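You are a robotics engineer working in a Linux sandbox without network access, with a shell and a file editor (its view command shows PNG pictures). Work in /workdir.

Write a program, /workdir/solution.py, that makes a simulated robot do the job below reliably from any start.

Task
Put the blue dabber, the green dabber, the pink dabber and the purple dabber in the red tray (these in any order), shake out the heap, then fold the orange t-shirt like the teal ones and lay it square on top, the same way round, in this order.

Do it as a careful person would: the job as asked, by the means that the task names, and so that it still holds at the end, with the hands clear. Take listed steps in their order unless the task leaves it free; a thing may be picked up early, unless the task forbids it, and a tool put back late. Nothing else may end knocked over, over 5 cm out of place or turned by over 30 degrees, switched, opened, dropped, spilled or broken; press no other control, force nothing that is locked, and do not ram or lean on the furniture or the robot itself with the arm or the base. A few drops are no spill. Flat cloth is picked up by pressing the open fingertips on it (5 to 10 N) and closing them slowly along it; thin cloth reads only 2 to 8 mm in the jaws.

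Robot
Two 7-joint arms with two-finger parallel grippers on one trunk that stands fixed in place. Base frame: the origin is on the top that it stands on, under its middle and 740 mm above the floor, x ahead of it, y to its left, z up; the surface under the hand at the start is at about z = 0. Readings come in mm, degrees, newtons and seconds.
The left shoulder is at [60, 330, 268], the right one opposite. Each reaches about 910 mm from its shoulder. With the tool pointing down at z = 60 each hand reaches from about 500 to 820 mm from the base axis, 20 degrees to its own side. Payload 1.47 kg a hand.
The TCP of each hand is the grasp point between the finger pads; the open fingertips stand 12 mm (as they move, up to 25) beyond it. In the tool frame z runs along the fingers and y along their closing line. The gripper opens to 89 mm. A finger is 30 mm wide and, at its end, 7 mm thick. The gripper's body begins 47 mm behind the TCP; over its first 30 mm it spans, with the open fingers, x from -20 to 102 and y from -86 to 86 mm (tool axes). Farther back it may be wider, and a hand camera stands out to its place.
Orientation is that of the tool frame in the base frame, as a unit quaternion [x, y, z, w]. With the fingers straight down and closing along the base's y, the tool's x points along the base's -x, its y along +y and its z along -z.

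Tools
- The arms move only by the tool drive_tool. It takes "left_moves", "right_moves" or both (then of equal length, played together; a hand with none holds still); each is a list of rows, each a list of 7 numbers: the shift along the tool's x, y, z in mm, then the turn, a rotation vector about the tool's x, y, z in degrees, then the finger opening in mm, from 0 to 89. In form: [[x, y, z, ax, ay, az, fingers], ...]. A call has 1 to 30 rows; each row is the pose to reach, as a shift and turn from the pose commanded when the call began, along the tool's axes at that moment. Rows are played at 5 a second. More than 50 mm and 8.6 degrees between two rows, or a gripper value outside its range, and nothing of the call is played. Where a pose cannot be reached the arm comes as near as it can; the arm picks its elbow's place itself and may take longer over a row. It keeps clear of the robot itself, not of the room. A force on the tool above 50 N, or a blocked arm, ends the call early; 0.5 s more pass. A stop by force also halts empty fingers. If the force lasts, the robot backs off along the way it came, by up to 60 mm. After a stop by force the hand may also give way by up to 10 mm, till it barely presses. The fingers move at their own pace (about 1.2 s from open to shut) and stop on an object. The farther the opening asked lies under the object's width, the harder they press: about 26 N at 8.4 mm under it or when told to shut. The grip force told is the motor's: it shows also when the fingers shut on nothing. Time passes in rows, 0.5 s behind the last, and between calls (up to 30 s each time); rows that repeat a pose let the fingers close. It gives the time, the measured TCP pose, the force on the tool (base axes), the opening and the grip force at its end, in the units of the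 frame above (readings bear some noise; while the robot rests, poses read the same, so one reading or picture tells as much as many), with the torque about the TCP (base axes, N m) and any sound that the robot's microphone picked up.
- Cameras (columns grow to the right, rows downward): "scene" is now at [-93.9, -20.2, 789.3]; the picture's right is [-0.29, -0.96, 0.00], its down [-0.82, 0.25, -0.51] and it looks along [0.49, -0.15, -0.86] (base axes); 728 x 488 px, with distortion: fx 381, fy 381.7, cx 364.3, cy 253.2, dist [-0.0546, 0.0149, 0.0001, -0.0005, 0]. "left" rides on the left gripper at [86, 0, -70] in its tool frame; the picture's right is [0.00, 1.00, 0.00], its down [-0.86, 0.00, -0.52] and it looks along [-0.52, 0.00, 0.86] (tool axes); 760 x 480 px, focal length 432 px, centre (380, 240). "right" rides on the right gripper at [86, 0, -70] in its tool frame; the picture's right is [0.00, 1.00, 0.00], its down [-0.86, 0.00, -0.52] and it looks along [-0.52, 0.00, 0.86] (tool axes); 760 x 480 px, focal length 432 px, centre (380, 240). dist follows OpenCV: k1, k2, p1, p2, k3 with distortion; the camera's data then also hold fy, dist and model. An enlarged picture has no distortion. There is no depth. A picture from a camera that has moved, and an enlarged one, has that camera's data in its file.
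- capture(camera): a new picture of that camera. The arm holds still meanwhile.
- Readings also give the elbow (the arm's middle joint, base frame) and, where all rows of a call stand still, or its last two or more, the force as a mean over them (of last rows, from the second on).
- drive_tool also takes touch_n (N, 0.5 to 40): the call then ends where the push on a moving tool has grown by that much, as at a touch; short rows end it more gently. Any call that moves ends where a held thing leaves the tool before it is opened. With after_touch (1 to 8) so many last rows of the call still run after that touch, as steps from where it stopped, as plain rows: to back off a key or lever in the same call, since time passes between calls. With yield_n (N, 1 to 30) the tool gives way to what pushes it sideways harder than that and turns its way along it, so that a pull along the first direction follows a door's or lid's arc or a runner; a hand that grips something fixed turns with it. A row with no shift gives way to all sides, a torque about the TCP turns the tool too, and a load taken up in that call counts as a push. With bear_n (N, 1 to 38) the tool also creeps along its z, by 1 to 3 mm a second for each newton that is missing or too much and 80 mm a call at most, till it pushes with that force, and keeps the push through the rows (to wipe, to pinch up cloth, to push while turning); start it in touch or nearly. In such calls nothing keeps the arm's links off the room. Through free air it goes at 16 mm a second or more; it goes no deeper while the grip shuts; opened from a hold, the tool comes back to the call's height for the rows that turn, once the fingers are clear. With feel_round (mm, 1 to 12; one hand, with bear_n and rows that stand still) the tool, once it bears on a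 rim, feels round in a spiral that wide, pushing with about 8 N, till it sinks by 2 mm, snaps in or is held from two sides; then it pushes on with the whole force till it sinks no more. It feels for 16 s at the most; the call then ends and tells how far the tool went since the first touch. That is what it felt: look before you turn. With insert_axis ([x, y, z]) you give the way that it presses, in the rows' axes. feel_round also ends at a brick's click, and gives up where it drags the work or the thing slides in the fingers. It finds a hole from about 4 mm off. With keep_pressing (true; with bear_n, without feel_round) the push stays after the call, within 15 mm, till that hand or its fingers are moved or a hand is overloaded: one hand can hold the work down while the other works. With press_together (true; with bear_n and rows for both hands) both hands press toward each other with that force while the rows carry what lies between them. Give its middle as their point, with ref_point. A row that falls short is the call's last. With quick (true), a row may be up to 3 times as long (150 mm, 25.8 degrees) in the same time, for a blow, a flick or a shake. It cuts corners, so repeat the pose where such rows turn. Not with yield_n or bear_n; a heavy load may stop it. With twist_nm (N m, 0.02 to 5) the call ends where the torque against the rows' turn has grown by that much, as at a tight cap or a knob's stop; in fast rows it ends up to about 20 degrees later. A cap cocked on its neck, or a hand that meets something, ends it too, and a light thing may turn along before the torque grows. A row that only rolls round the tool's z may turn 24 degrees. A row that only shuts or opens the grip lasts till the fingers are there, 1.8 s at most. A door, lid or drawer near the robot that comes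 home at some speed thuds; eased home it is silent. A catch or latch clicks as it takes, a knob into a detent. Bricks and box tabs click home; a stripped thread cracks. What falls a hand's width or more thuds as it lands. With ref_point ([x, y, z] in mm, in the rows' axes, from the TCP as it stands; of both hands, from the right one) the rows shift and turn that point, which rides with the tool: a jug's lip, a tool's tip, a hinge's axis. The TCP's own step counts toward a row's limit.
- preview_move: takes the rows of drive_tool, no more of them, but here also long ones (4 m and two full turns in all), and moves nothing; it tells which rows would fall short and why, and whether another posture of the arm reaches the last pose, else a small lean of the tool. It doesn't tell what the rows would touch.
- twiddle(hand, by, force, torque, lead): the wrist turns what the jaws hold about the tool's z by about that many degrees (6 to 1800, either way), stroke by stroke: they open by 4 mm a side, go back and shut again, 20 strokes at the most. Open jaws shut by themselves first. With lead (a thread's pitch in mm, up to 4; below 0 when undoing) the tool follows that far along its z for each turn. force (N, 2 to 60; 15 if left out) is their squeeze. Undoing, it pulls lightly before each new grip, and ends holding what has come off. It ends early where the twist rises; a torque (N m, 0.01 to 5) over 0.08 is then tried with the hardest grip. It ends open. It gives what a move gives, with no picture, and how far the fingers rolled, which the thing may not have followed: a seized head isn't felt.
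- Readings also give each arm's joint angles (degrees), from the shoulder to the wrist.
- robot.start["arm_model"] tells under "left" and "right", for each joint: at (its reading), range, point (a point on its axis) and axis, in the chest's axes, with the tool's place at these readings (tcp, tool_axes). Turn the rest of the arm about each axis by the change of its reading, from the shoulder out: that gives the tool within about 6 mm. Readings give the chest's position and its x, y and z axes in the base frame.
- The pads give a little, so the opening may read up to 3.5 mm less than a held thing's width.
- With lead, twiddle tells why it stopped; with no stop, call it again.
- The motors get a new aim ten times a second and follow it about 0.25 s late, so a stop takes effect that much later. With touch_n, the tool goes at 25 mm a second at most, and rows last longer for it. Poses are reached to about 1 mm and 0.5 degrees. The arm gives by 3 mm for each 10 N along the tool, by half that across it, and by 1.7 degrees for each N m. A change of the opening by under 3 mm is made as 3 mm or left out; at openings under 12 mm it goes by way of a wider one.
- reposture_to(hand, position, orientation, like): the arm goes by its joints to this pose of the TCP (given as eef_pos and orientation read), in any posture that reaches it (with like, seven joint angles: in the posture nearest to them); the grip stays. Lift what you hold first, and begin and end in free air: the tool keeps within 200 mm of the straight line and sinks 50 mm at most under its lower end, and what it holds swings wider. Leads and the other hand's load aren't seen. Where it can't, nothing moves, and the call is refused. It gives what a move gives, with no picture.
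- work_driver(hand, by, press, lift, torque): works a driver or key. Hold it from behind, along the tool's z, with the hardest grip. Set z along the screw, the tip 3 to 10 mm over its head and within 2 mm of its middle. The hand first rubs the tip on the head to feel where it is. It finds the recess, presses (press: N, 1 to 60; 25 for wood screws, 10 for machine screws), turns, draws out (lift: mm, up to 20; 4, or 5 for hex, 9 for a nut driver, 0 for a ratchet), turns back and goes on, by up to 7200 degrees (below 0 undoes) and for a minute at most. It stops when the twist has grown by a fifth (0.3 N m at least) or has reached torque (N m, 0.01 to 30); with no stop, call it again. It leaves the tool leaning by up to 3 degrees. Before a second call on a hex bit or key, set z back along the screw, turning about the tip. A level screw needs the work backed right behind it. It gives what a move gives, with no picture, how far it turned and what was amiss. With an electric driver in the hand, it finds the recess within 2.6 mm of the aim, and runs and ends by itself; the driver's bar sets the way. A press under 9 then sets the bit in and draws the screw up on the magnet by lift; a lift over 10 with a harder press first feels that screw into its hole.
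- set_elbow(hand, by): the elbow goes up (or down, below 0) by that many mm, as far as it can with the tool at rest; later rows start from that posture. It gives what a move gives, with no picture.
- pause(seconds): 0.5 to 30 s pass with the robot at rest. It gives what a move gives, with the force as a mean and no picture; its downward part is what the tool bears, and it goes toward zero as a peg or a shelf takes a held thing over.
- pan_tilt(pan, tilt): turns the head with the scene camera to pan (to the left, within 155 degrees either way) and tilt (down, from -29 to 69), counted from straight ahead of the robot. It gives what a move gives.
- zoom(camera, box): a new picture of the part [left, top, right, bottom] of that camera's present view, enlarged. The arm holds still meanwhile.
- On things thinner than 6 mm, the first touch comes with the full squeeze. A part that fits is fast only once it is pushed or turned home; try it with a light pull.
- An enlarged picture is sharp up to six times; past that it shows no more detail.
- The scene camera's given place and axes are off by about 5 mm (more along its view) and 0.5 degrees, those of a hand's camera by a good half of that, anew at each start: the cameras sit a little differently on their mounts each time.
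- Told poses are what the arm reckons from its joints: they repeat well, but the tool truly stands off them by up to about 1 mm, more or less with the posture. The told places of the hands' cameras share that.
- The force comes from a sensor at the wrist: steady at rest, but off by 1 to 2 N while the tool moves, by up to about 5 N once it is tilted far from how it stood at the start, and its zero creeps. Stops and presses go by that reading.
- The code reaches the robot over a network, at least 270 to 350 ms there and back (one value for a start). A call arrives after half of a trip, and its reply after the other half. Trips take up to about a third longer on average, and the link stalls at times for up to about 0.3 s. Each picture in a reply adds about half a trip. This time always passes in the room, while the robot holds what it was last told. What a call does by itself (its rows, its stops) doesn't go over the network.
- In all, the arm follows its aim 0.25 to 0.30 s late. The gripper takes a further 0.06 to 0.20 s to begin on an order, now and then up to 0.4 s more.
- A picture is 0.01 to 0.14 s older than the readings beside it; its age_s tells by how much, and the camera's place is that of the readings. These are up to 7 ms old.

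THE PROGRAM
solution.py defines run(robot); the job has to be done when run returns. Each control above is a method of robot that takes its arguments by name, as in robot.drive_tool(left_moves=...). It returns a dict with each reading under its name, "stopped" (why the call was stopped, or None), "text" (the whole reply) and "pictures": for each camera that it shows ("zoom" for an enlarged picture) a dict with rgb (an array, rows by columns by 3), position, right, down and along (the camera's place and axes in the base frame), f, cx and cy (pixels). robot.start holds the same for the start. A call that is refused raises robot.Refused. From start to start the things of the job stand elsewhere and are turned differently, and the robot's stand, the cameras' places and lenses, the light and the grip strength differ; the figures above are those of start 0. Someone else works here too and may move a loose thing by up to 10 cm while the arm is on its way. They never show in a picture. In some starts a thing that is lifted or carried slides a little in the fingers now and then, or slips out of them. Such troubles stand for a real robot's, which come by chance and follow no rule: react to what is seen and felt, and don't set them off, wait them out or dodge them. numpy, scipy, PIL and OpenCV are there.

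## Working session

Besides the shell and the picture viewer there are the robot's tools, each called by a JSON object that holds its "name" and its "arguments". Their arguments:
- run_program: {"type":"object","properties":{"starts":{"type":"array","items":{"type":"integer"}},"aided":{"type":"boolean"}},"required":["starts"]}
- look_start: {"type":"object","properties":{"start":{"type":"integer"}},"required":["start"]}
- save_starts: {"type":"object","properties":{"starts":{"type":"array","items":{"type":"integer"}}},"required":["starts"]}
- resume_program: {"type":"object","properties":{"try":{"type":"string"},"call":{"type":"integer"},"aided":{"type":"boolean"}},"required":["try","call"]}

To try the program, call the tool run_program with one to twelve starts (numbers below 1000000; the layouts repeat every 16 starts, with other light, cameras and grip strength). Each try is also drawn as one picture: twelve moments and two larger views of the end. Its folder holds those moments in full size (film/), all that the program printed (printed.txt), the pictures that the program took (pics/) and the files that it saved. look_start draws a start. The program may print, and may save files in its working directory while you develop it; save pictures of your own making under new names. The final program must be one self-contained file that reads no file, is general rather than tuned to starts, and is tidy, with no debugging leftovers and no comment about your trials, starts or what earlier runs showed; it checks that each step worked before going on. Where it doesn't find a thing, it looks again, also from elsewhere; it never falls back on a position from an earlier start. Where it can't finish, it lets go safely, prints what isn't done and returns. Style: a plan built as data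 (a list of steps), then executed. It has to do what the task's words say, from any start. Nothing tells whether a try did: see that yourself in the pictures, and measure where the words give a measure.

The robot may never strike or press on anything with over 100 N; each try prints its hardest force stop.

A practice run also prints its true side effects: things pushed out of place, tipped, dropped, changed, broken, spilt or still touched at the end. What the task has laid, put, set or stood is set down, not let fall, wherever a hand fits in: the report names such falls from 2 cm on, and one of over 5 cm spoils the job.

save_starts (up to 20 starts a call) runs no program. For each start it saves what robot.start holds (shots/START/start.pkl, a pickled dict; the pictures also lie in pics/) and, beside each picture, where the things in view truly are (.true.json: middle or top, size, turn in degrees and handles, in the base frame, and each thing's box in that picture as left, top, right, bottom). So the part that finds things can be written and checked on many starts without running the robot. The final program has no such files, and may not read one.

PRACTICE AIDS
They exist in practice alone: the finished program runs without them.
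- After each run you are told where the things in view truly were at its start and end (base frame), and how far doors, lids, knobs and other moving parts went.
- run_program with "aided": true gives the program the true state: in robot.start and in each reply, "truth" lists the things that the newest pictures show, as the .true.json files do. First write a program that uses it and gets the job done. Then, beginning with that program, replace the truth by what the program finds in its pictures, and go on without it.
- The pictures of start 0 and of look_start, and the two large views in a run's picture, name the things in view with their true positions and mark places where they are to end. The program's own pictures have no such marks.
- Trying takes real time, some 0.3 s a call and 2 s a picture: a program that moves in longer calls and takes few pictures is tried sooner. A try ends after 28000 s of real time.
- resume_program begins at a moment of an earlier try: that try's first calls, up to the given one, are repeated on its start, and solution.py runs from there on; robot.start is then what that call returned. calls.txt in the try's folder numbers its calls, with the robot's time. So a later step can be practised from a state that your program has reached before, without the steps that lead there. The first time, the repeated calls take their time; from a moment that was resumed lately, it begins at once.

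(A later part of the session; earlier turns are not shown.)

{"name": "run_program", "arguments": {"starts": [161,163,164,165,150,167,153,171,172,173,174,159], "aided": true}}

```text
start 161: the program ran to its end; ended at 660 s after 358 calls; force stops 0; side effects: none; picture: runs/038_start161/film.png
truly, at the start (base frame, mm): dabber middle [399.0, -312.0, 31.0], turned 99.0 degrees; red tray top [269.0, -328.0, 4.0], turned 93.0 degrees; dabber middle [412.0, -391.0, 31.0], turned 99.0 degrees; dabber middle [470.0, -301.0, 31.0], turned 99.0 degrees; dabber middle [483.0, -380.0, 31.0], turned 99.0 degrees; orange t-shirt middle [295.0, -3.0, 33.0], its own corners (two of the hem, then the upper outer ends) [[369.0, -5.0, 2.0], [305.0, -10.0, 2.0], [254.0, 94.0, 1.0], [352.0, -81.0, 1.0]], the middle of its top edge [206.0, 14.0, 2.0], 20% lying open; white palette middle [441.0, -346.0, 5.0], turned -81.0 degrees; red tray middle [269.0, -328.0, 15.0], turned 93.0 degrees; grey shirt tray middle [96.0, -562.0, 43.0], turned 88.0 degrees
truly, at the end (base frame, mm): dabber middle [235.0, -289.0, 31.0], turned 108.0 degrees; red tray top [269.0, -328.0, 4.0], turned 93.0 degrees; dabber middle [240.0, -362.0, 31.0], turned 98.0 degrees; dabber middle [295.0, -285.0, 31.0], turned 105.0 degrees; dabber middle [300.0, -358.0, 31.0], turned 99.0 degrees; orange t-shirt middle [342.0, 340.0, 56.0], its own corners (two of the hem, then the upper outer ends) [[262.0, 325.0, 60.0], [253.0, 411.0, 53.0], [294.0, 321.0, 66.0], [310.0, 377.0, 47.0]], the middle of its top edge [223.0, 372.0, 43.0], 28% lying open; folded teal t-shirt middle [332.0, 339.0, 31.0], turned 80.0 degrees; white palette middle [441.0, -346.0, 5.0], turned -81.0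 degrees; folded teal t-shirt middle [322.0, 342.0, 10.0], turned 78.0 degrees; red tray middle [269.0, -328.0, 15.0], turned 93.0 degrees
fold in the right side: the fingers do not hold the cloth
fold in the right side: the shirt does not lie straight and flat
Done.

start 163: the program ran to its end; ended at 482 s after 255 calls; force stops 0; side effects: none; picture: runs/038_start163/film.png
truly, at the start (base frame, mm): dabber middle [572.0, -489.0, 31.0], turned -117.0 degrees; red tray top [303.0, -338.0, 4.0], turned 107.0 degrees; dabber middle [608.0, -417.0, 31.0], turned -117.0 degrees; dabber middle [508.0, -457.0, 31.0], turned -117.0 degrees; dabber middle [544.0, -385.0, 31.0], turned -117.0 degrees; orange t-shirt middle [405.0, -37.0, 33.0], its own corners (two of the hem, then the upper outer ends) [[331.0, -35.0, 2.0], [395.0, -30.0, 2.0], [446.0, -134.0, 1.0], [348.0, 41.0, 1.0]], the middle of its top edge [494.0, -54.0, 2.0], 20% lying open; grey shirt tray middle [220.0, -600.0, 43.0], turned 88.0 degrees; red tray middle [303.0, -338.0, 15.0], turned 107.0 degrees; white palette middle [558.0, -437.0, 5.0], turned 63.0 degrees
truly, at the end (base frame, mm): dabber middle [262.0, -309.0, 31.0], turned -94.0 degrees; red tray top [303.0, -338.0, 4.0], turned 107.0 degrees; dabber middle [285.0, -377.0, 31.0], turned -120.0 degrees; dabber middle [319.0, -291.0, 31.0], turned -93.0 degrees; dabber middle [342.0, -360.0, 31.0], turned -117.0 degrees; orange t-shirt middle [486.0, 348.0, 54.0], its own corners (two of the hem, then the upper outer ends) [[361.0, 315.0, 52.0], [404.0, 429.0, 52.0], [445.0, 325.0, 53.0], [474.0, 406.0, 52.0]], the middle of its top edge [373.0, 369.0, 44.0], 27% lying open; folded teal t-shirt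 middle [475.0, 351.0, 31.0], turned 69.0 degrees; folded teal t-shirt middle [466.0, 348.0, 10.0], turned 66.0 degrees; red tray middle [303.0, -338.0, 15.0], turned 107.0 degrees; white palette middle [558.0, -437.0, 5.0], turned 63.0 degrees; grey shirt tray middle [220.0, -600.0, 43.0], turned 88.0 degrees
shake out the heap and lay the shirt flat: a hand fell short of its pose
shake out the heap and lay the shirt flat: the fingers do not hold the cloth
Done.

start 164: the program ran to its end; ended at 505 s after 270 calls; force stops 0; side effects: none; picture: runs/038_start164/film.png
truly, at the start (base frame, mm): dabber middle [547.0, -382.0, 31.0], turned -95.0 degrees; red tray top [313.0, -269.0, 4.0], turned 80.0 degrees; dabber middle [554.0, -302.0, 31.0], turned -95.0 degrees; dabber middle [475.0, -375.0, 31.0], turned -95.0 degrees; dabber middle [483.0, -296.0, 31.0], turned -95.0 degrees; orange t-shirt middle [345.0, -3.0, 33.0], its own corners (two of the hem, then the upper outer ends) [[419.0, -5.0, 2.0], [355.0, -10.0, 2.0], [304.0, 94.0, 1.0], [402.0, -81.0, 1.0]], the middle of its top edge [256.0, 14.0, 2.0], 20% lying open; grey shirt tray middle [118.0, -557.0, 43.0], turned 87.0 degrees; white palette middle [515.0, -339.0, 5.0], turned 85.0 degrees
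truly, at the end (base frame, mm): dabber middle [273.0, -297.0, 31.0], turned -80.0 degrees; red tray top [313.0, -269.0, 4.0], turned 80.0 degrees; dabber middle [286.0, -228.0, 31.0], turned -74.0 degrees; dabber middle [330.0, -309.0, 31.0], turned -85.0 degrees; dabber middle [344.0, -239.0, 31.0], turned -82.0 degrees; orange t-shirt middle [375.0, 351.0, 56.0], its own corners (two of the hem, then the upper outer ends) [[265.0, 354.0, 43.0], [308.0, 446.0, 52.0], [330.0, 324.0, 62.0], [371.0, 390.0, 58.0]], the middle of its top edge [269.0, 393.0, 46.0], 27% lying open; folded teal t-shirt middle [369.0, 358.0, 31.0], turned 62.0 degrees; folded teal t-shirt middle [361.0, 354.0, 10.0], turned 59.0 degrees; white palette middle [515.0, -339.0, 5.0], turned 85.0 degrees; red tray middle [313.0, -269.0, 15.0], turned 80.0 degrees
shake out the heap and lay the shirt flat: the fingers do not hold the cloth
Done.

start 165: the program ran to its end; ended at 1186 s after 613 calls; force stops 0; side effects: none; picture: runs/038_start165/film.png
truly, at the start (base frame, mm): dabber middle [403.0, -346.0, 31.0], turned 157.0 degrees; red tray top [249.0, -317.0, 4.0], turned 88.0 degrees; dabber middle [477.0, -377.0, 31.0], turned 157.0 degrees; dabber middle [431.0, -279.0, 31.0], turned 157.0 degrees; dabber middle [505.0, -311.0, 31.0], turned 157.0 degrees; orange t-shirt middle [295.0, -53.0, 33.0], its own corners (two of the hem, then the upper outer ends) [[369.0, -55.0, 2.0], [305.0, -60.0, 2.0], [254.0, 44.0, 1.0], [352.0, -131.0, 1.0]], the middle of its top edge [206.0, -36.0, 2.0], 20% lying open; white palette middle [454.0, -328.0, 5.0], turned -23.0 degrees; red tray middle [249.0, -317.0, 15.0], turned 88.0 degrees; grey shirt tray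 middle [64.0, -611.0, 43.0], turned 87.0 degrees
truly, at the end (base frame, mm): dabber middle [215.0, -353.0, 31.0], turned 150.0 degrees; red tray top [249.0, -317.0, 4.0], turned 88.0 degrees; dabber middle [219.0, -280.0, 31.0], turned -179.0 degrees; dabber middle [274.0, -357.0, 31.0], turned 144.0 degrees; dabber middle [279.0, -283.0, 31.0], turned 167.0 degrees; orange t-shirt middle [370.0, -72.0, 10.0], its own corners (two of the hem, then the upper outer ends) [[185.0, -233.0, 13.0], [475.0, -318.0, 6.0], [575.0, 1.0, 2.0], [173.0, 82.0, 20.0]], the middle of its top edge [378.0, -1.0, 2.0], 74% lying open; white palette middle [455.0, -329.0, 5.0], turned -23.0 degrees; folded teal t-shirt middle [349.0, 259.0, 31.0], turned 102.0 degrees; folded teal t-shirt middle [338.0, 247.0, 10.0], turned 100.0 degrees; red tray middle [249.0, -317.0, 15.0], turned 88.0 degrees
lay it on the teal pile: the fingers do not hold the cloth
lay it on the teal pile: the shirt is not folded neatly
see that it lies square on the pile: the collar does not show in the middle
shake out the heap and lay the shirt flat: the fingers do not hold the cloth
while letting go: stopped (right hand): the held thing left the tool; the commanded pose is now the measured one
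shake out the heap and lay the shirt flat: the shirt does not come to lie flat
Not done: shake out the heap and lay the shirt flat; fold in the left side; fold in the right side; fold the shirt in half; lay it on the teal pile; see that it lies square on the pile; see that the dabbers are still in the tray

start 150: the program ran to its end; ended at 834 s after 413 calls; force stops 0; side effects: none; picture: runs/038_start150/film.png
truly, at the start (base frame, mm): dabber middle [543.0, -245.0, 31.0], turned 59.0 degrees; red tray top [314.0, -367.0, 4.0], turned 97.0 degrees; dabber middle [503.0, -314.0, 31.0], turned 59.0 degrees; dabber middle [605.0, -282.0, 31.0], turned 59.0 degrees; dabber middle [564.0, -351.0, 31.0], turned 59.0 degrees; orange t-shirt middle [395.0, -53.0, 33.0], its own corners (two of the hem, then the upper outer ends) [[469.0, -55.0, 2.0], [405.0, -60.0, 2.0], [354.0, 44.0, 1.0], [452.0, -131.0, 1.0]], the middle of its top edge [306.0, -36.0, 2.0], 20% lying open; red tray middle [314.0, -367.0, 15.0], turned 97.0 degrees; white palette middle [554.0, -298.0, 5.0], turned -121.0 degrees; grey shirt tray middle [206.0, -610.0, 43.0], turned 89.0 degrees
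truly, at the end (base frame, mm): dabber middle [274.0, -331.0, 31.0], turned 49.0 degrees; red tray top [314.0, -367.0, 4.0], turned 97.0 degrees; dabber middle [285.0, -402.0, 31.0], turned 38.0 degrees; dabber middle [333.0, -326.0, 31.0], turned 55.0 degrees; dabber middle [344.0, -396.0, 31.0], turned 49.0 degrees; orange t-shirt middle [454.0, 338.0, 53.0], its own corners (two of the hem, then the upper outer ends) [[395.0, 235.0, 51.0], [334.0, 348.0, 51.0], [418.0, 289.0, 55.0], [415.0, 356.0, 47.0]], the middle of its top edge [354.0, 271.0, 47.0], 30% lying open; folded teal t-shirt middle [449.0, 339.0, 31.0], turned 116.0 degrees; folded teal t-shirt middle [441.0, 334.0, 10.0], turned 113.0 degrees; red tray middle [314.0, -367.0, 15.0], turned 97.0 degrees; white palette middle [554.0, -298.0, 5.0], turned -121.0 degrees; grey shirt tray middle [206.0, -610.0, 43.0], turned 89.0 degrees
see that it lies square on the pile: forced
Done.

start 167: the program ran to its end; ended at 581 s after 303 calls; force stops 0; side effects: none; picture: runs/038_start167/film.png
truly, at the start (base frame, mm): dabber middle [543.0, -319.0, 31.0], turned -74.0 degrees; red tray top [259.0, -260.0, 4.0], turned 62.0 degrees; dabber middle [521.0, -242.0, 31.0], turned -74.0 degrees; dabber middle [474.0, -339.0, 31.0], turned -74.0 degrees; dabber middle [452.0, -262.0, 31.0], turned -74.0 degrees; orange t-shirt middle [355.0, 13.0, 33.0], its own corners (two of the hem, then the upper outer ends) [[281.0, 15.0, 2.0], [345.0, 20.0, 2.0], [396.0, -84.0, 1.0], [298.0, 91.0, 1.0]], the middle of its top edge [444.0, -4.0, 2.0], 20% lying open; white palette middle [497.0, -290.0, 5.0], turned 106.0 degrees; red tray middle [259.0, -260.0, 15.0], turned 62.0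 degrees; folded teal t-shirt middle [381.0, 295.0, 31.0], turned 89.0 degrees; grey shirt tray middle [127.0, -553.0, 43.0], turned 89.0 degrees; folded teal t-shirt middle [371.0, 294.0, 10.0], turned 86.0 degrees
truly, at the end (base frame, mm): dabber middle [215.0, -278.0, 31.0], turned -56.0 degrees; red tray top [259.0, -260.0, 4.0], turned 62.0 degrees; dabber middle [266.0, -306.0, 31.0], turned -77.0 degrees; dabber middle [250.0, -213.0, 31.0], turned -41.0 degrees; dabber middle [299.0, -242.0, 31.0], turned -63.0 degrees; orange t-shirt middle [400.0, 284.0, 55.0], its own corners (two of the hem, then the upper outer ends) [[321.0, 236.0, 45.0], [306.0, 322.0, 43.0], [358.0, 253.0, 70.0], [372.0, 256.0, 54.0]], the middle of its top edge [279.0, 282.0, 43.0], 27% lying open; folded teal t-shirt middle [382.0, 295.0, 31.0], turned 89.0 degrees; folded teal t-shirt middle [371.0, 294.0, 10.0], turned 86.0 degrees; white palette middle [499.0, -281.0, 5.0], turned 102.0 degrees; red tray middle [259.0, -260.0, 15.0], turned 62.0 degrees; grey shirt tray middle [127.0, -553.0, 43.0], turned 89.0 degrees
fold in the left side: the fingers do not hold the cloth
fold in the left side: the shirt does not lie straight and flat
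Done.

start 153: the program ran to its end; ended at 524 s after 277 calls; force stops 0; side effects: none; picture: runs/038_start153/film.png
truly, at the start (base frame, mm): dabber middle [550.0, -425.0, 31.0], turned -91.0 degrees; red tray top [312.0, -340.0, 4.0], turned 85.0 degrees; dabber middle [551.0, -345.0, 31.0], turned -91.0 degrees; dabber middle [478.0, -424.0, 31.0], turned -91.0 degrees; dabber middle [479.0, -344.0, 31.0], turned -91.0 degrees; orange t-shirt middle [355.0, -37.0, 33.0], its own corners (two of the hem, then the upper outer ends) [[281.0, -35.0, 2.0], [345.0, -30.0, 2.0], [396.0, -134.0, 1.0], [298.0, 41.0, 1.0]], the middle of its top edge [444.0, -54.0, 2.0], 20% lying open; red tray middle [312.0, -340.0, 15.0], turned 85.0 degrees; white palette middle [515.0, -384.0, 5.0], turned 89.0 degrees; grey shirt tray middle [135.0, -608.0, 43.0], turned 88.0 degrees
truly, at the end (base frame, mm): dabber middle [274.0, -369.0, 31.0], turned -91.0 degrees; red tray top [312.0, -340.0, 4.0], turned 85.0 degrees; dabber middle [282.0, -298.0, 31.0], turned -81.0 degrees; dabber middle [350.0, -379.0, 31.0], turned -87.0 degrees; dabber middle [343.0, -304.0, 31.0], turned -84.0 degrees; orange t-shirt middle [411.0, 302.0, 55.0], its own corners (two of the hem, then the upper outer ends) [[301.0, 288.0, 49.0], [337.0, 372.0, 55.0], [382.0, 337.0, 58.0], [417.0, 349.0, 59.0]], the middle of its top edge [302.0, 354.0, 44.0], 28% lying open; folded teal t-shirt middle [402.0, 303.0, 31.0], turned 69.0 degrees; folded teal t-shirt middle [393.0, 300.0, 10.0], turned 66.0 degrees; white palette middle [515.0, -384.0, 5.0], turned 89.0 degrees; red tray middle [312.0, -340.0, 15.0], turned 85.0 degrees
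shake out the heap and lay the shirt flat: the fingers do not hold the cloth
Done.

start 171: the program ran to its end; ended at 373 s after 194 calls; force stops 0; side effects: none; picture: runs/038_start171/film.png
truly, at the start (base frame, mm): dabber middle [501.0, -314.0, 31.0], turned 85.0 degrees; red tray top [321.0, -301.0, 4.0], turned 94.0 degrees; dabber middle [493.0, -394.0, 31.0], turned 85.0 degrees; dabber middle [572.0, -321.0, 31.0], turned 85.0 degrees; dabber middle [565.0, -400.0, 31.0], turned 85.0 degrees; orange t-shirt middle [395.0, -3.0, 33.0], its own corners (two of the hem, then the upper outer ends) [[469.0, -5.0, 2.0], [405.0, -10.0, 2.0], [354.0, 94.0, 1.0], [452.0, -81.0, 1.0]], the middle of its top edge [306.0, 14.0, 2.0], 20% lying open; grey shirt tray middle [222.0, -553.0, 43.0], turned 90.0 degrees; white palette middle [533.0, -357.0, 5.0], turned -95.0 degrees; red tray middle [321.0, -301.0, 15.0], turned 94.0 degrees
truly, at the end (base frame, mm): dabber middle [292.0, -339.0, 31.0], turned 81.0 degrees; red tray top [321.0, -301.0, 4.0], turned 94.0 degrees; dabber middle [289.0, -266.0, 31.0], turned 109.0 degrees; dabber middle [353.0, -335.0, 31.0], turned 83.0 degrees; dabber middle [346.0, -262.0, 31.0], turned 106.0 degrees; orange t-shirt middle [498.0, 369.0, 54.0], its own corners (two of the hem, then the upper outer ends) [[407.0, 340.0, 53.0], [407.0, 435.0, 51.0], [450.0, 323.0, 71.0], [465.0, 402.0, 56.0]], the middle of its top edge [386.0, 387.0, 43.0], 28% lying open; folded teal t-shirt middle [490.0, 364.0, 31.0], turned 84.0 degrees; folded teal t-shirt middle [480.0, 367.0, 10.0], turned 81.0 degrees; white palette middle [533.0, -357.0, 5.0], turned -95.0 degrees; red tray middle [321.0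, -301.0, 15.0], turned 94.0 degrees; grey shirt tray middle [222.0, -553.0, 43.0], turned 90.0 degrees
shake out the heap and lay the shirt flat: the fingers do not hold the cloth
Done.

start 172: the program ran to its end; ended at 939 s after 497 calls; force stops 0; side effects: none; picture: runs/038_start172/film.png
truly, at the start (base frame, mm): dabber middle [553.0, -432.0, 31.0], turned -82.0 degrees; red tray top [321.0, -320.0, 4.0], turned 84.0 degrees; dabber middle [542.0, -353.0, 31.0], turned -82.0 degrees; dabber middle [482.0, -442.0, 31.0], turned -82.0 degrees; dabber middle [471.0, -363.0, 31.0], turned -82.0 degrees; orange t-shirt middle [355.0, 13.0, 33.0], its own corners (two of the hem, then the upper outer ends) [[281.0, 15.0, 2.0], [345.0, 20.0, 2.0], [396.0, -84.0, 1.0], [298.0, 91.0, 1.0]], the middle of its top edge [444.0, -4.0, 2.0], 20% lying open; white palette middle [512.0, -398.0, 5.0], turned 98.0 degrees; red tray middle [321.0, -320.0, 15.0], turned 84.0 degrees; grey shirt tray middle [137.0, -559.0, 43.0], turned 91.0 degrees
truly, at the end (base frame, mm): dabber middle [286.0, -356.0, 31.0], turned -77.0 degrees; red tray top [321.0, -320.0, 4.0], turned 84.0 degrees; dabber middle [298.0, -283.0, 31.0], turned -68.0 degrees; dabber middle [346.0, -363.0, 31.0], turned -72.0 degrees; dabber middle [356.0, -290.0, 31.0], turned -70.0 degrees; orange t-shirt middle [441.0, 377.0, 56.0], its own corners (two of the hem, then the upper outer ends) [[342.0, 388.0, 56.0], [377.0, 485.0, 49.0], [395.0, 367.0, 68.0], [414.0, 426.0, 53.0]], the middle of its top edge [330.0, 415.0, 44.0], 28% lying open; folded teal t-shirt middle [435.0, 382.0, 31.0], turned 66.0 degrees; folded teal t-shirt middle [426.0, 377.0, 10.0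], turned 64.0 degrees; white palette middle [512.0, -398.0, 5.0], turned 98.0 degrees; red tray middle [321.0, -320.0, 15.0], turned 84.0 degrees; grey shirt tray middle [137.0, -559.0, 43.0], turned 91.0 degrees
fold in the right side: the shirt does not lie straight and flat
see that it lies square on the pile: the shirt is not folded neatly
Done.

start 173: the program ran to its end; ended at 888 s after 469 calls; force stops 0; side effects: none; picture: runs/038_start173/film.png
truly, at the start (base frame, mm): dabber middle [470.0, -263.0, 31.0], turned 94.0 degrees; red tray top [253.0, -316.0, 4.0], turned 107.0 degrees; dabber middle [475.0, -343.0, 31.0], turned 94.0 degrees; dabber middle [542.0, -259.0, 31.0], turned 94.0 degrees; dabber middle [547.0, -338.0, 31.0], turned 94.0 degrees; orange t-shirt middle [355.0, 13.0, 33.0], its own corners (two of the hem, then the upper outer ends) [[281.0, 15.0, 2.0], [345.0, 20.0, 2.0], [396.0, -84.0, 1.0], [298.0, 91.0, 1.0]], the middle of its top edge [444.0, -4.0, 2.0], 20% lying open; red tray middle [253.0, -316.0, 15.0], turned 107.0 degrees; white palette middle [508.0, -301.0, 5.0], turned -86.0 degrees; folded teal t-shirt middle [466.0, 313.0, 31.0], turned 91.0 degrees; folded teal t-shirt middle [456.0, 308.0, 10.0], turned 89.0 degrees
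truly, at the end (base frame, mm): dabber middle [212.0, -286.0, 31.0], turned 100.0 degrees; red tray top [253.0, -316.0, 4.0], turned 107.0 degrees; dabber middle [237.0, -355.0, 31.0], turned 85.0 degrees; dabber middle [270.0, -268.0, 31.0], turned 102.0 degrees; dabber middle [292.0, -339.0, 31.0], turned 92.0 degrees; orange t-shirt middle [474.0, 319.0, 55.0], its own corners (two of the hem, then the upper outer ends) [[392.0, 253.0, 51.0], [387.0, 352.0, 47.0], [419.0, 283.0, 54.0], [446.0, 364.0, 54.0]], the middle of its top edge [360.0, 304.0, 43.0], 28% lying open; folded teal t-shirt middle [466.0, 313.0, 31.0], turned 91.0 degrees; folded teal t-shirt middle [456.0, 308.0, 10.0], turned 89.0 degrees; white palette middle [509.0, -300.0, 5.0], turned -87.0 degrees; red tray middle [253.0, -316.0, 15.0], turned 107.0 degrees; grey shirt tray middle [158.0, -559.0, 43.0], turned 89.0 degrees
fold the shirt in half: the fingers do not hold the cloth
fold the shirt in half: the shirt does not lie straight and flat
Done.

start 174: the program ran to its end; ended at 1198 s after 616 calls; force stops 0; side effects: none; picture: runs/038_start174/film.png
truly, at the start (base frame, mm): dabber middle [541.0, -356.0, 31.0], turned 69.0 degrees; red tray top [299.0, -248.0, 4.0], turned 88.0 degrees; dabber middle [513.0, -431.0, 31.0], turned 69.0 degrees; dabber middle [609.0, -382.0, 31.0], turned 69.0 degrees; dabber middle [581.0, -457.0, 31.0], turned 69.0 degrees; orange t-shirt middle [395.0, -3.0, 33.0], its own corners (two of the hem, then the upper outer ends) [[469.0, -5.0, 2.0], [405.0, -10.0, 2.0], [354.0, 94.0, 1.0], [452.0, -81.0, 1.0]], the middle of its top edge [306.0, 14.0, 2.0], 20% lying open; red tray middle [299.0, -248.0, 15.0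], turned 88.0 degrees; grey shirt tray middle [189.0, -550.0, 43.0], turned 90.0 degrees; white palette middle [561.0, -407.0, 5.0], turned -111.0 degrees
truly, at the end (base frame, mm): dabber middle [269.0, -282.0, 31.0], turned 85.0 degrees; red tray top [299.0, -248.0, 4.0], turned 88.0 degrees; dabber middle [270.0, -210.0, 31.0], turned 112.0 degrees; dabber middle [329.0, -283.0, 31.0], turned 85.0 degrees; dabber middle [330.0, -212.0, 31.0], turned 107.0 degrees; orange t-shirt middle [441.0, 324.0, 54.0], its own corners (two of the hem, then the upper outer ends) [[350.0, 264.0, 49.0], [342.0, 379.0, 52.0], [395.0, 290.0, 68.0], [384.0, 324.0, 51.0]], the middle of its top edge [331.0, 341.0, 44.0], 28% lying open; folded teal t-shirt middle [442.0, 321.0, 31.0], turned 91.0 degrees; folded teal t-shirt middle [432.0, 318.0, 10.0], turned 88.0 degrees; white palette middle [561.0, -407.0, 5.0], turned -111.0 degrees; red tray middle [299.0, -248.0, 15.0], turned 88.0 degrees; grey shirt tray middle [189.0, -550.0, 43.0], turned 90.0 degrees
see that it lies square on the pile: forced
see that it lies square on the pile: the collar does not show in the middle
see that it lies square on the pile: the collar does not show in the middle
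Not done: see that it lies square on the pile; see that the dabbers are still in the tray

start 159: the program ran to its end; ended at 950 s after 478 calls; force stops 0; side effects: none; picture: runs/038_start159/film.png
truly, at the start (base frame, mm): dabber middle [592.0, -397.0, 31.0], turned -91.0 degrees; red tray top [329.0, -324.0, 4.0], turned 81.0 degrees; dabber middle [594.0, -317.0, 31.0], turned -91.0 degrees; dabber middle [520.0, -395.0, 31.0], turned -91.0 degrees; dabber middle [522.0, -315.0, 31.0], turned -91.0 degrees; orange t-shirt middle [405.0, -37.0, 33.0], its own corners (two of the hem, then the upper outer ends) [[331.0, -35.0, 2.0], [395.0, -30.0, 2.0], [446.0, -134.0, 1.0], [348.0, 41.0, 1.0]], the middle of its top edge [494.0, -54.0, 2.0], 20% lying open; red tray middle [329.0, -324.0, 15.0], turned 81.0 degrees; grey shirt tray middle [202.0, -613.0, 43.0], turned 88.0 degrees; white palette middle [557.0, -356.0, 5.0], turned 89.0 degrees; folded teal t-shirt middle [439.0, 258.0, 31.0], turned 75.0 degrees; folded teal t-shirt middle [430.0, 258.0, 10.0], turned 72.0 degrees
truly, at the end (base frame, mm): dabber middle [290.0, -350.0, 31.0], turned -90.0 degrees; red tray top [329.0, -324.0, 4.0], turned 81.0 degrees; dabber middle [301.0, -279.0, 31.0], turned -85.0 degrees; dabber middle [348.0, -363.0, 31.0], turned -89.0 degrees; dabber middle [361.0, -292.0, 31.0], turned -86.0 degrees; orange t-shirt middle [452.0, 255.0, 55.0], its own corners (two of the hem, then the upper outer ends) [[347.0, 216.0, 48.0], [359.0, 316.0, 46.0], [418.0, 214.0, 60.0], [437.0, 315.0, 53.0]], the middle of its top edge [344.0, 279.0, 44.0], 26% lying open; folded teal t-shirt middle [440.0, 258.0, 31.0], turned 75.0 degrees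; red tray middle [329.0, -324.0, 15.0], turned 81.0 degrees; folded teal t-shirt middle [430.0, 258.0, 10.0], turned 72.0 degrees; white palette middle [557.0, -356.0, 5.0], turned 89.0 degrees; grey shirt tray middle [202.0, -613.0, 43.0], turned 88.0 degrees
shake out the heap and lay the shirt flat: the fingers do not hold the cloth
see that it lies square on the pile: the collar does not show in the middle
Done.
```

```bash
cd /workdir; ls; wc -l src/*.py; diff -r /tmp/src_036 src | head -300
```

```text
__pycache__
build.sh
dev
final.sh
pics
runs
shots
solution.py
src
start0
   78 src/1_base.py
  232 src/2_arms.py
  212 src/3_eyes.py
  152 src/4_survey.py
  187 src/5_dabbers.py
  131 src/6_cloth.py
  358 src/7_shake.py
  209 src/8_fold.py
  101 src/9_plan.py
 1660 total
diff -r /tmp/src_036/2_arms.py src/2_arms.py
7a8
> REST_Z = 270.0
177c178,181
<             if abs(self.reading[hand + "_joint angles"][2]) > 18:
---
>             drift, (x, y, _) = abs(self.reading[hand + "_joint angles"][2]), self.reading[hand + "_elbow"]
>             if drift > 6 and min(x - self.back_wall, self.side_wall - y) < ELBOW_ROOM + 40:
>                 self.reposture(hand, self.pose(hand))
>             elif drift > 18:
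221,224c225,232
<         for hand in sorted(hands, key=lambda hand: -self.tip(hand)[0]):
<             rest = Pose(REST[hand], 270, 180)
<             if norm(self.tip(hand) - at_height(rest.xy, rest.z)) > 5:
<                 self.travel(hand, rest)
---
>         rest = {hand: Pose(REST[hand], REST_Z, 180) for hand in sorted(hands, key=lambda hand: -self.tip(hand)[0])
>                 if norm(self.tip(hand) - at_height(REST[hand], REST_Z)) > 5}
>         hemmed_in = [hand for hand in rest if not self.reposture(hand, rest[hand])]
>         for hand in reversed(hemmed_in):
>             try:
>                 self.travel(hand, rest[hand])
>             except Setback:
>                 self.move({hand: replace(rest[hand], opening=self.aim[hand][6])})
diff -r /tmp/src_036/7_shake.py src/7_shake.py
6d5
< SHAKE_X = 330.0
7a7
> SPREAD_AREA = 55000         # a shirt that covers fewer square mm is still a heap
42,46d41
<     def swing(self, first, last):
<         """Waypoints from one (middle, heading, z) to another along which the hands keep their distance."""
<         count = 1 + int(abs(last[1] - first[1]) / 15)
<         return [self.at(*(a + (b - a) * k / count for a, b in zip(first, last))) for k in range(1, count + 1)]
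< 
50a46,54
>     def swing(self, first, last, before=()):
>         """Goes through the waypoints before, then from one (middle, heading, z) to another, keeping the span."""
>         count = 1 + int(abs(last[1] - first[1]) / 15)
>         way = [self.at(*(a + (b - a) * k / count for a, b in zip(first, last))) for k in range(1, count + 1)]
>         for part in np.array_split(way, (count + 2) // 3):
>             self.carry(*before, *part)
>             self.arms.raise_elbows()
>             before = ()
> 
53d56
<         self.arms.raise_elbows()
120c123
<     return np.array([SHAKE_X, lanes[np.argmax(clearance(job, lanes).min(1)), 0, 1]])
---
>     return np.array([max(330, job.far_edge - 290), lanes[np.argmax(clearance(job, lanes).min(1)), 0, 1]])
142,143c145,147
<     pair.carry(*pair.swing((middle, 0, z), (place.origin, heading, z)))
<     job.arms.raise_elbows()
---
>     if sideways:
>         pair.span = min(pair.span, 385)
>     pair.swing((middle, 0, z), (place.origin, heading, z))
165,166c169,178
< def corner_grips(job, cloth, lengthwise):
<     """Grips at two corners far apart, one of them the one that hung lowest last time.
---
> def print_heading(cloth):
>     """The heading from hem to collar by the print, a yellow duck on blue water, if the shirt lies open round it."""
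>     duck, water = (cloth.map.points(morph(colour & cloth.mask, cv2.MORPH_OPEN, 3))
>                    for colour in (cloth.map.print_yellow(), cloth.map.named("blue")))
>     if min(len(duck), len(water)) < 700 or len(cloth.points) < SPREAD_AREA:
>         return None
>     heading = heading_of(np.linalg.eigh(np.cov(water.T))[1][:, 0])
>     heading += 180 * ((duck.mean(0) - water.mean(0)) @ unit(heading) < 0)
>     return heading if cloth.edge(water.mean(0), heading) > 85 else None
> 
168c180,183
<     A shirt that lies lengthwise is taken at its sleeves instead: hung from them, its front and back fall into line.
---
> def corner_grips(job, cloth, to_collar):
>     """Grips at the sleeves if the heading to the collar is known: hung from them, front and back fall into line.
> 
>     Otherwise at two corners far apart, one of them the one that hung lowest last time.
178,179c193,194
<         if lengthwise:
<             return two[0] @ unit(job.heading + 55) + two[1] @ unit(job.heading - 55)
---
>         if to_collar is not None:
>             return 0.6 * (two[0] + two[1]) @ unit(to_collar) + abs((two[0] - two[1]) @ unit(to_collar + 90))
199c214
<     pair.carry(pair.at(*lifted), *pair.swing(lifted, (middle, 0, z)))
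---
>     pair.swing(lifted, (middle, 0, z), [pair.at(*lifted)])
235c250
<     hem = find_hem(cloth) if len(cloth.points) > 55000 else None
---
>     hem = find_hem(cloth) if len(cloth.points) > SPREAD_AREA else None
265,266c280,281
<     pair.carry(pair.at(pair.middle + 40 * unit(inward), pair.heading, 125), pair.at(middle, pair.heading, z),
<                *pair.swing((middle, pair.heading, z), (middle, 0, z)))
---
>     lifted = (middle, pair.heading, z)
>     pair.swing(lifted, (middle, 0, z), [pair.at(pair.middle + 40 * unit(inward), pair.heading, 125), pair.at(*lifted)])
279c294
< def flat_shirt(cloth, heading, folded=()):
---
> def flat_shirt(cloth, heading, folded=(), tolerance=28):
300,302c315,316
<     is_flat = (np.abs(left + right - reach.sum()).max() < (20 if folded else 28) and abs(hem[0] - hem[1]) < 22
<                and np.abs(top).max() < 24 and max(beyond, default=0) < 17 and abs(frame.heading) < 25)
<     return frame if is_flat else None
---
>     misfit = np.abs([*(left + right - reach.sum()), hem[0] - hem[1], *top]).max()
>     return frame if misfit < tolerance and max(beyond, default=0) < 17 and abs(frame.heading) < 25 else None
312c326
<     shirt = flat_shirt(cloth, heading)
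---
>     shirt = flat_shirt(cloth, heading, tolerance=20)
321,322c335,337
<     """Shakes the shirt out, whatever its state, till it lies open."""
<     lengthwise, job.let_go_at = False, []
---
>     """Shakes the shirt out, whatever its state, till it lies open: by its corners till the hem shows, then by that."""
>     laid = by_sleeves = False
>     job.let_go_at = []
326c341
<         if lengthwise and lies_open(cloth, job.heading):
---
>         if laid and lies_open(cloth, job.heading):
331,332c346,350
<         hem = None if lengthwise else hem_grips(job, cloth)
<         grips = hem or corner_grips(job, cloth, lengthwise)
---
>         if laid:
>             hem, to_collar = None, job.heading
>         else:
>             hem, to_collar = hem_grips(job, cloth), None if by_sleeves else print_heading(cloth)
>         grips = hem or corner_grips(job, cloth, to_collar)
334a353
>         note("lift", job.lifts, "hem" if hem else to_collar)  #DEV
336c355
<             lengthwise = lay_by_hem(job, cloth, grips)
---
>             laid, by_sleeves = lay_by_hem(job, cloth, grips), False
338d356
<             lengthwise = False
339a358
>             laid, by_sleeves = False, to_collar is not None
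```

```bash
cd /workdir; ls runs | tail -30; cat runs/038_start163/printed.txt | head -60; ls runs/038_start163
```

```text
036_start41010
036_start52003
036_start63012
036_start74005
036_start85014
036_start96007
037_start144
037_start146
037_start147
037_start149
037_start150
037_start151
037_start152
037_start153
037_start154
037_start155
037_start157
037_start159
038_start150
038_start153
038_start159
038_start161
038_start163
038_start164
038_start165
038_start167
038_start171
038_start172
038_start173
038_start174
shake out the heap and lay the shirt flat: a hand fell short of its pose
shake out the heap and lay the shirt flat: the fingers do not hold the cloth
Done.
calls.txt
d02_corners.png
d03_corners.png
d04_corners.png
d05_hem.png
d06_side.png
d07_side.png
d08_half.png
d09_packet.png
d10_pile.png
d11_packet.png
film
film.png
k01_fix.pkl
log.txt
pics
printed.txt
solution.py
```

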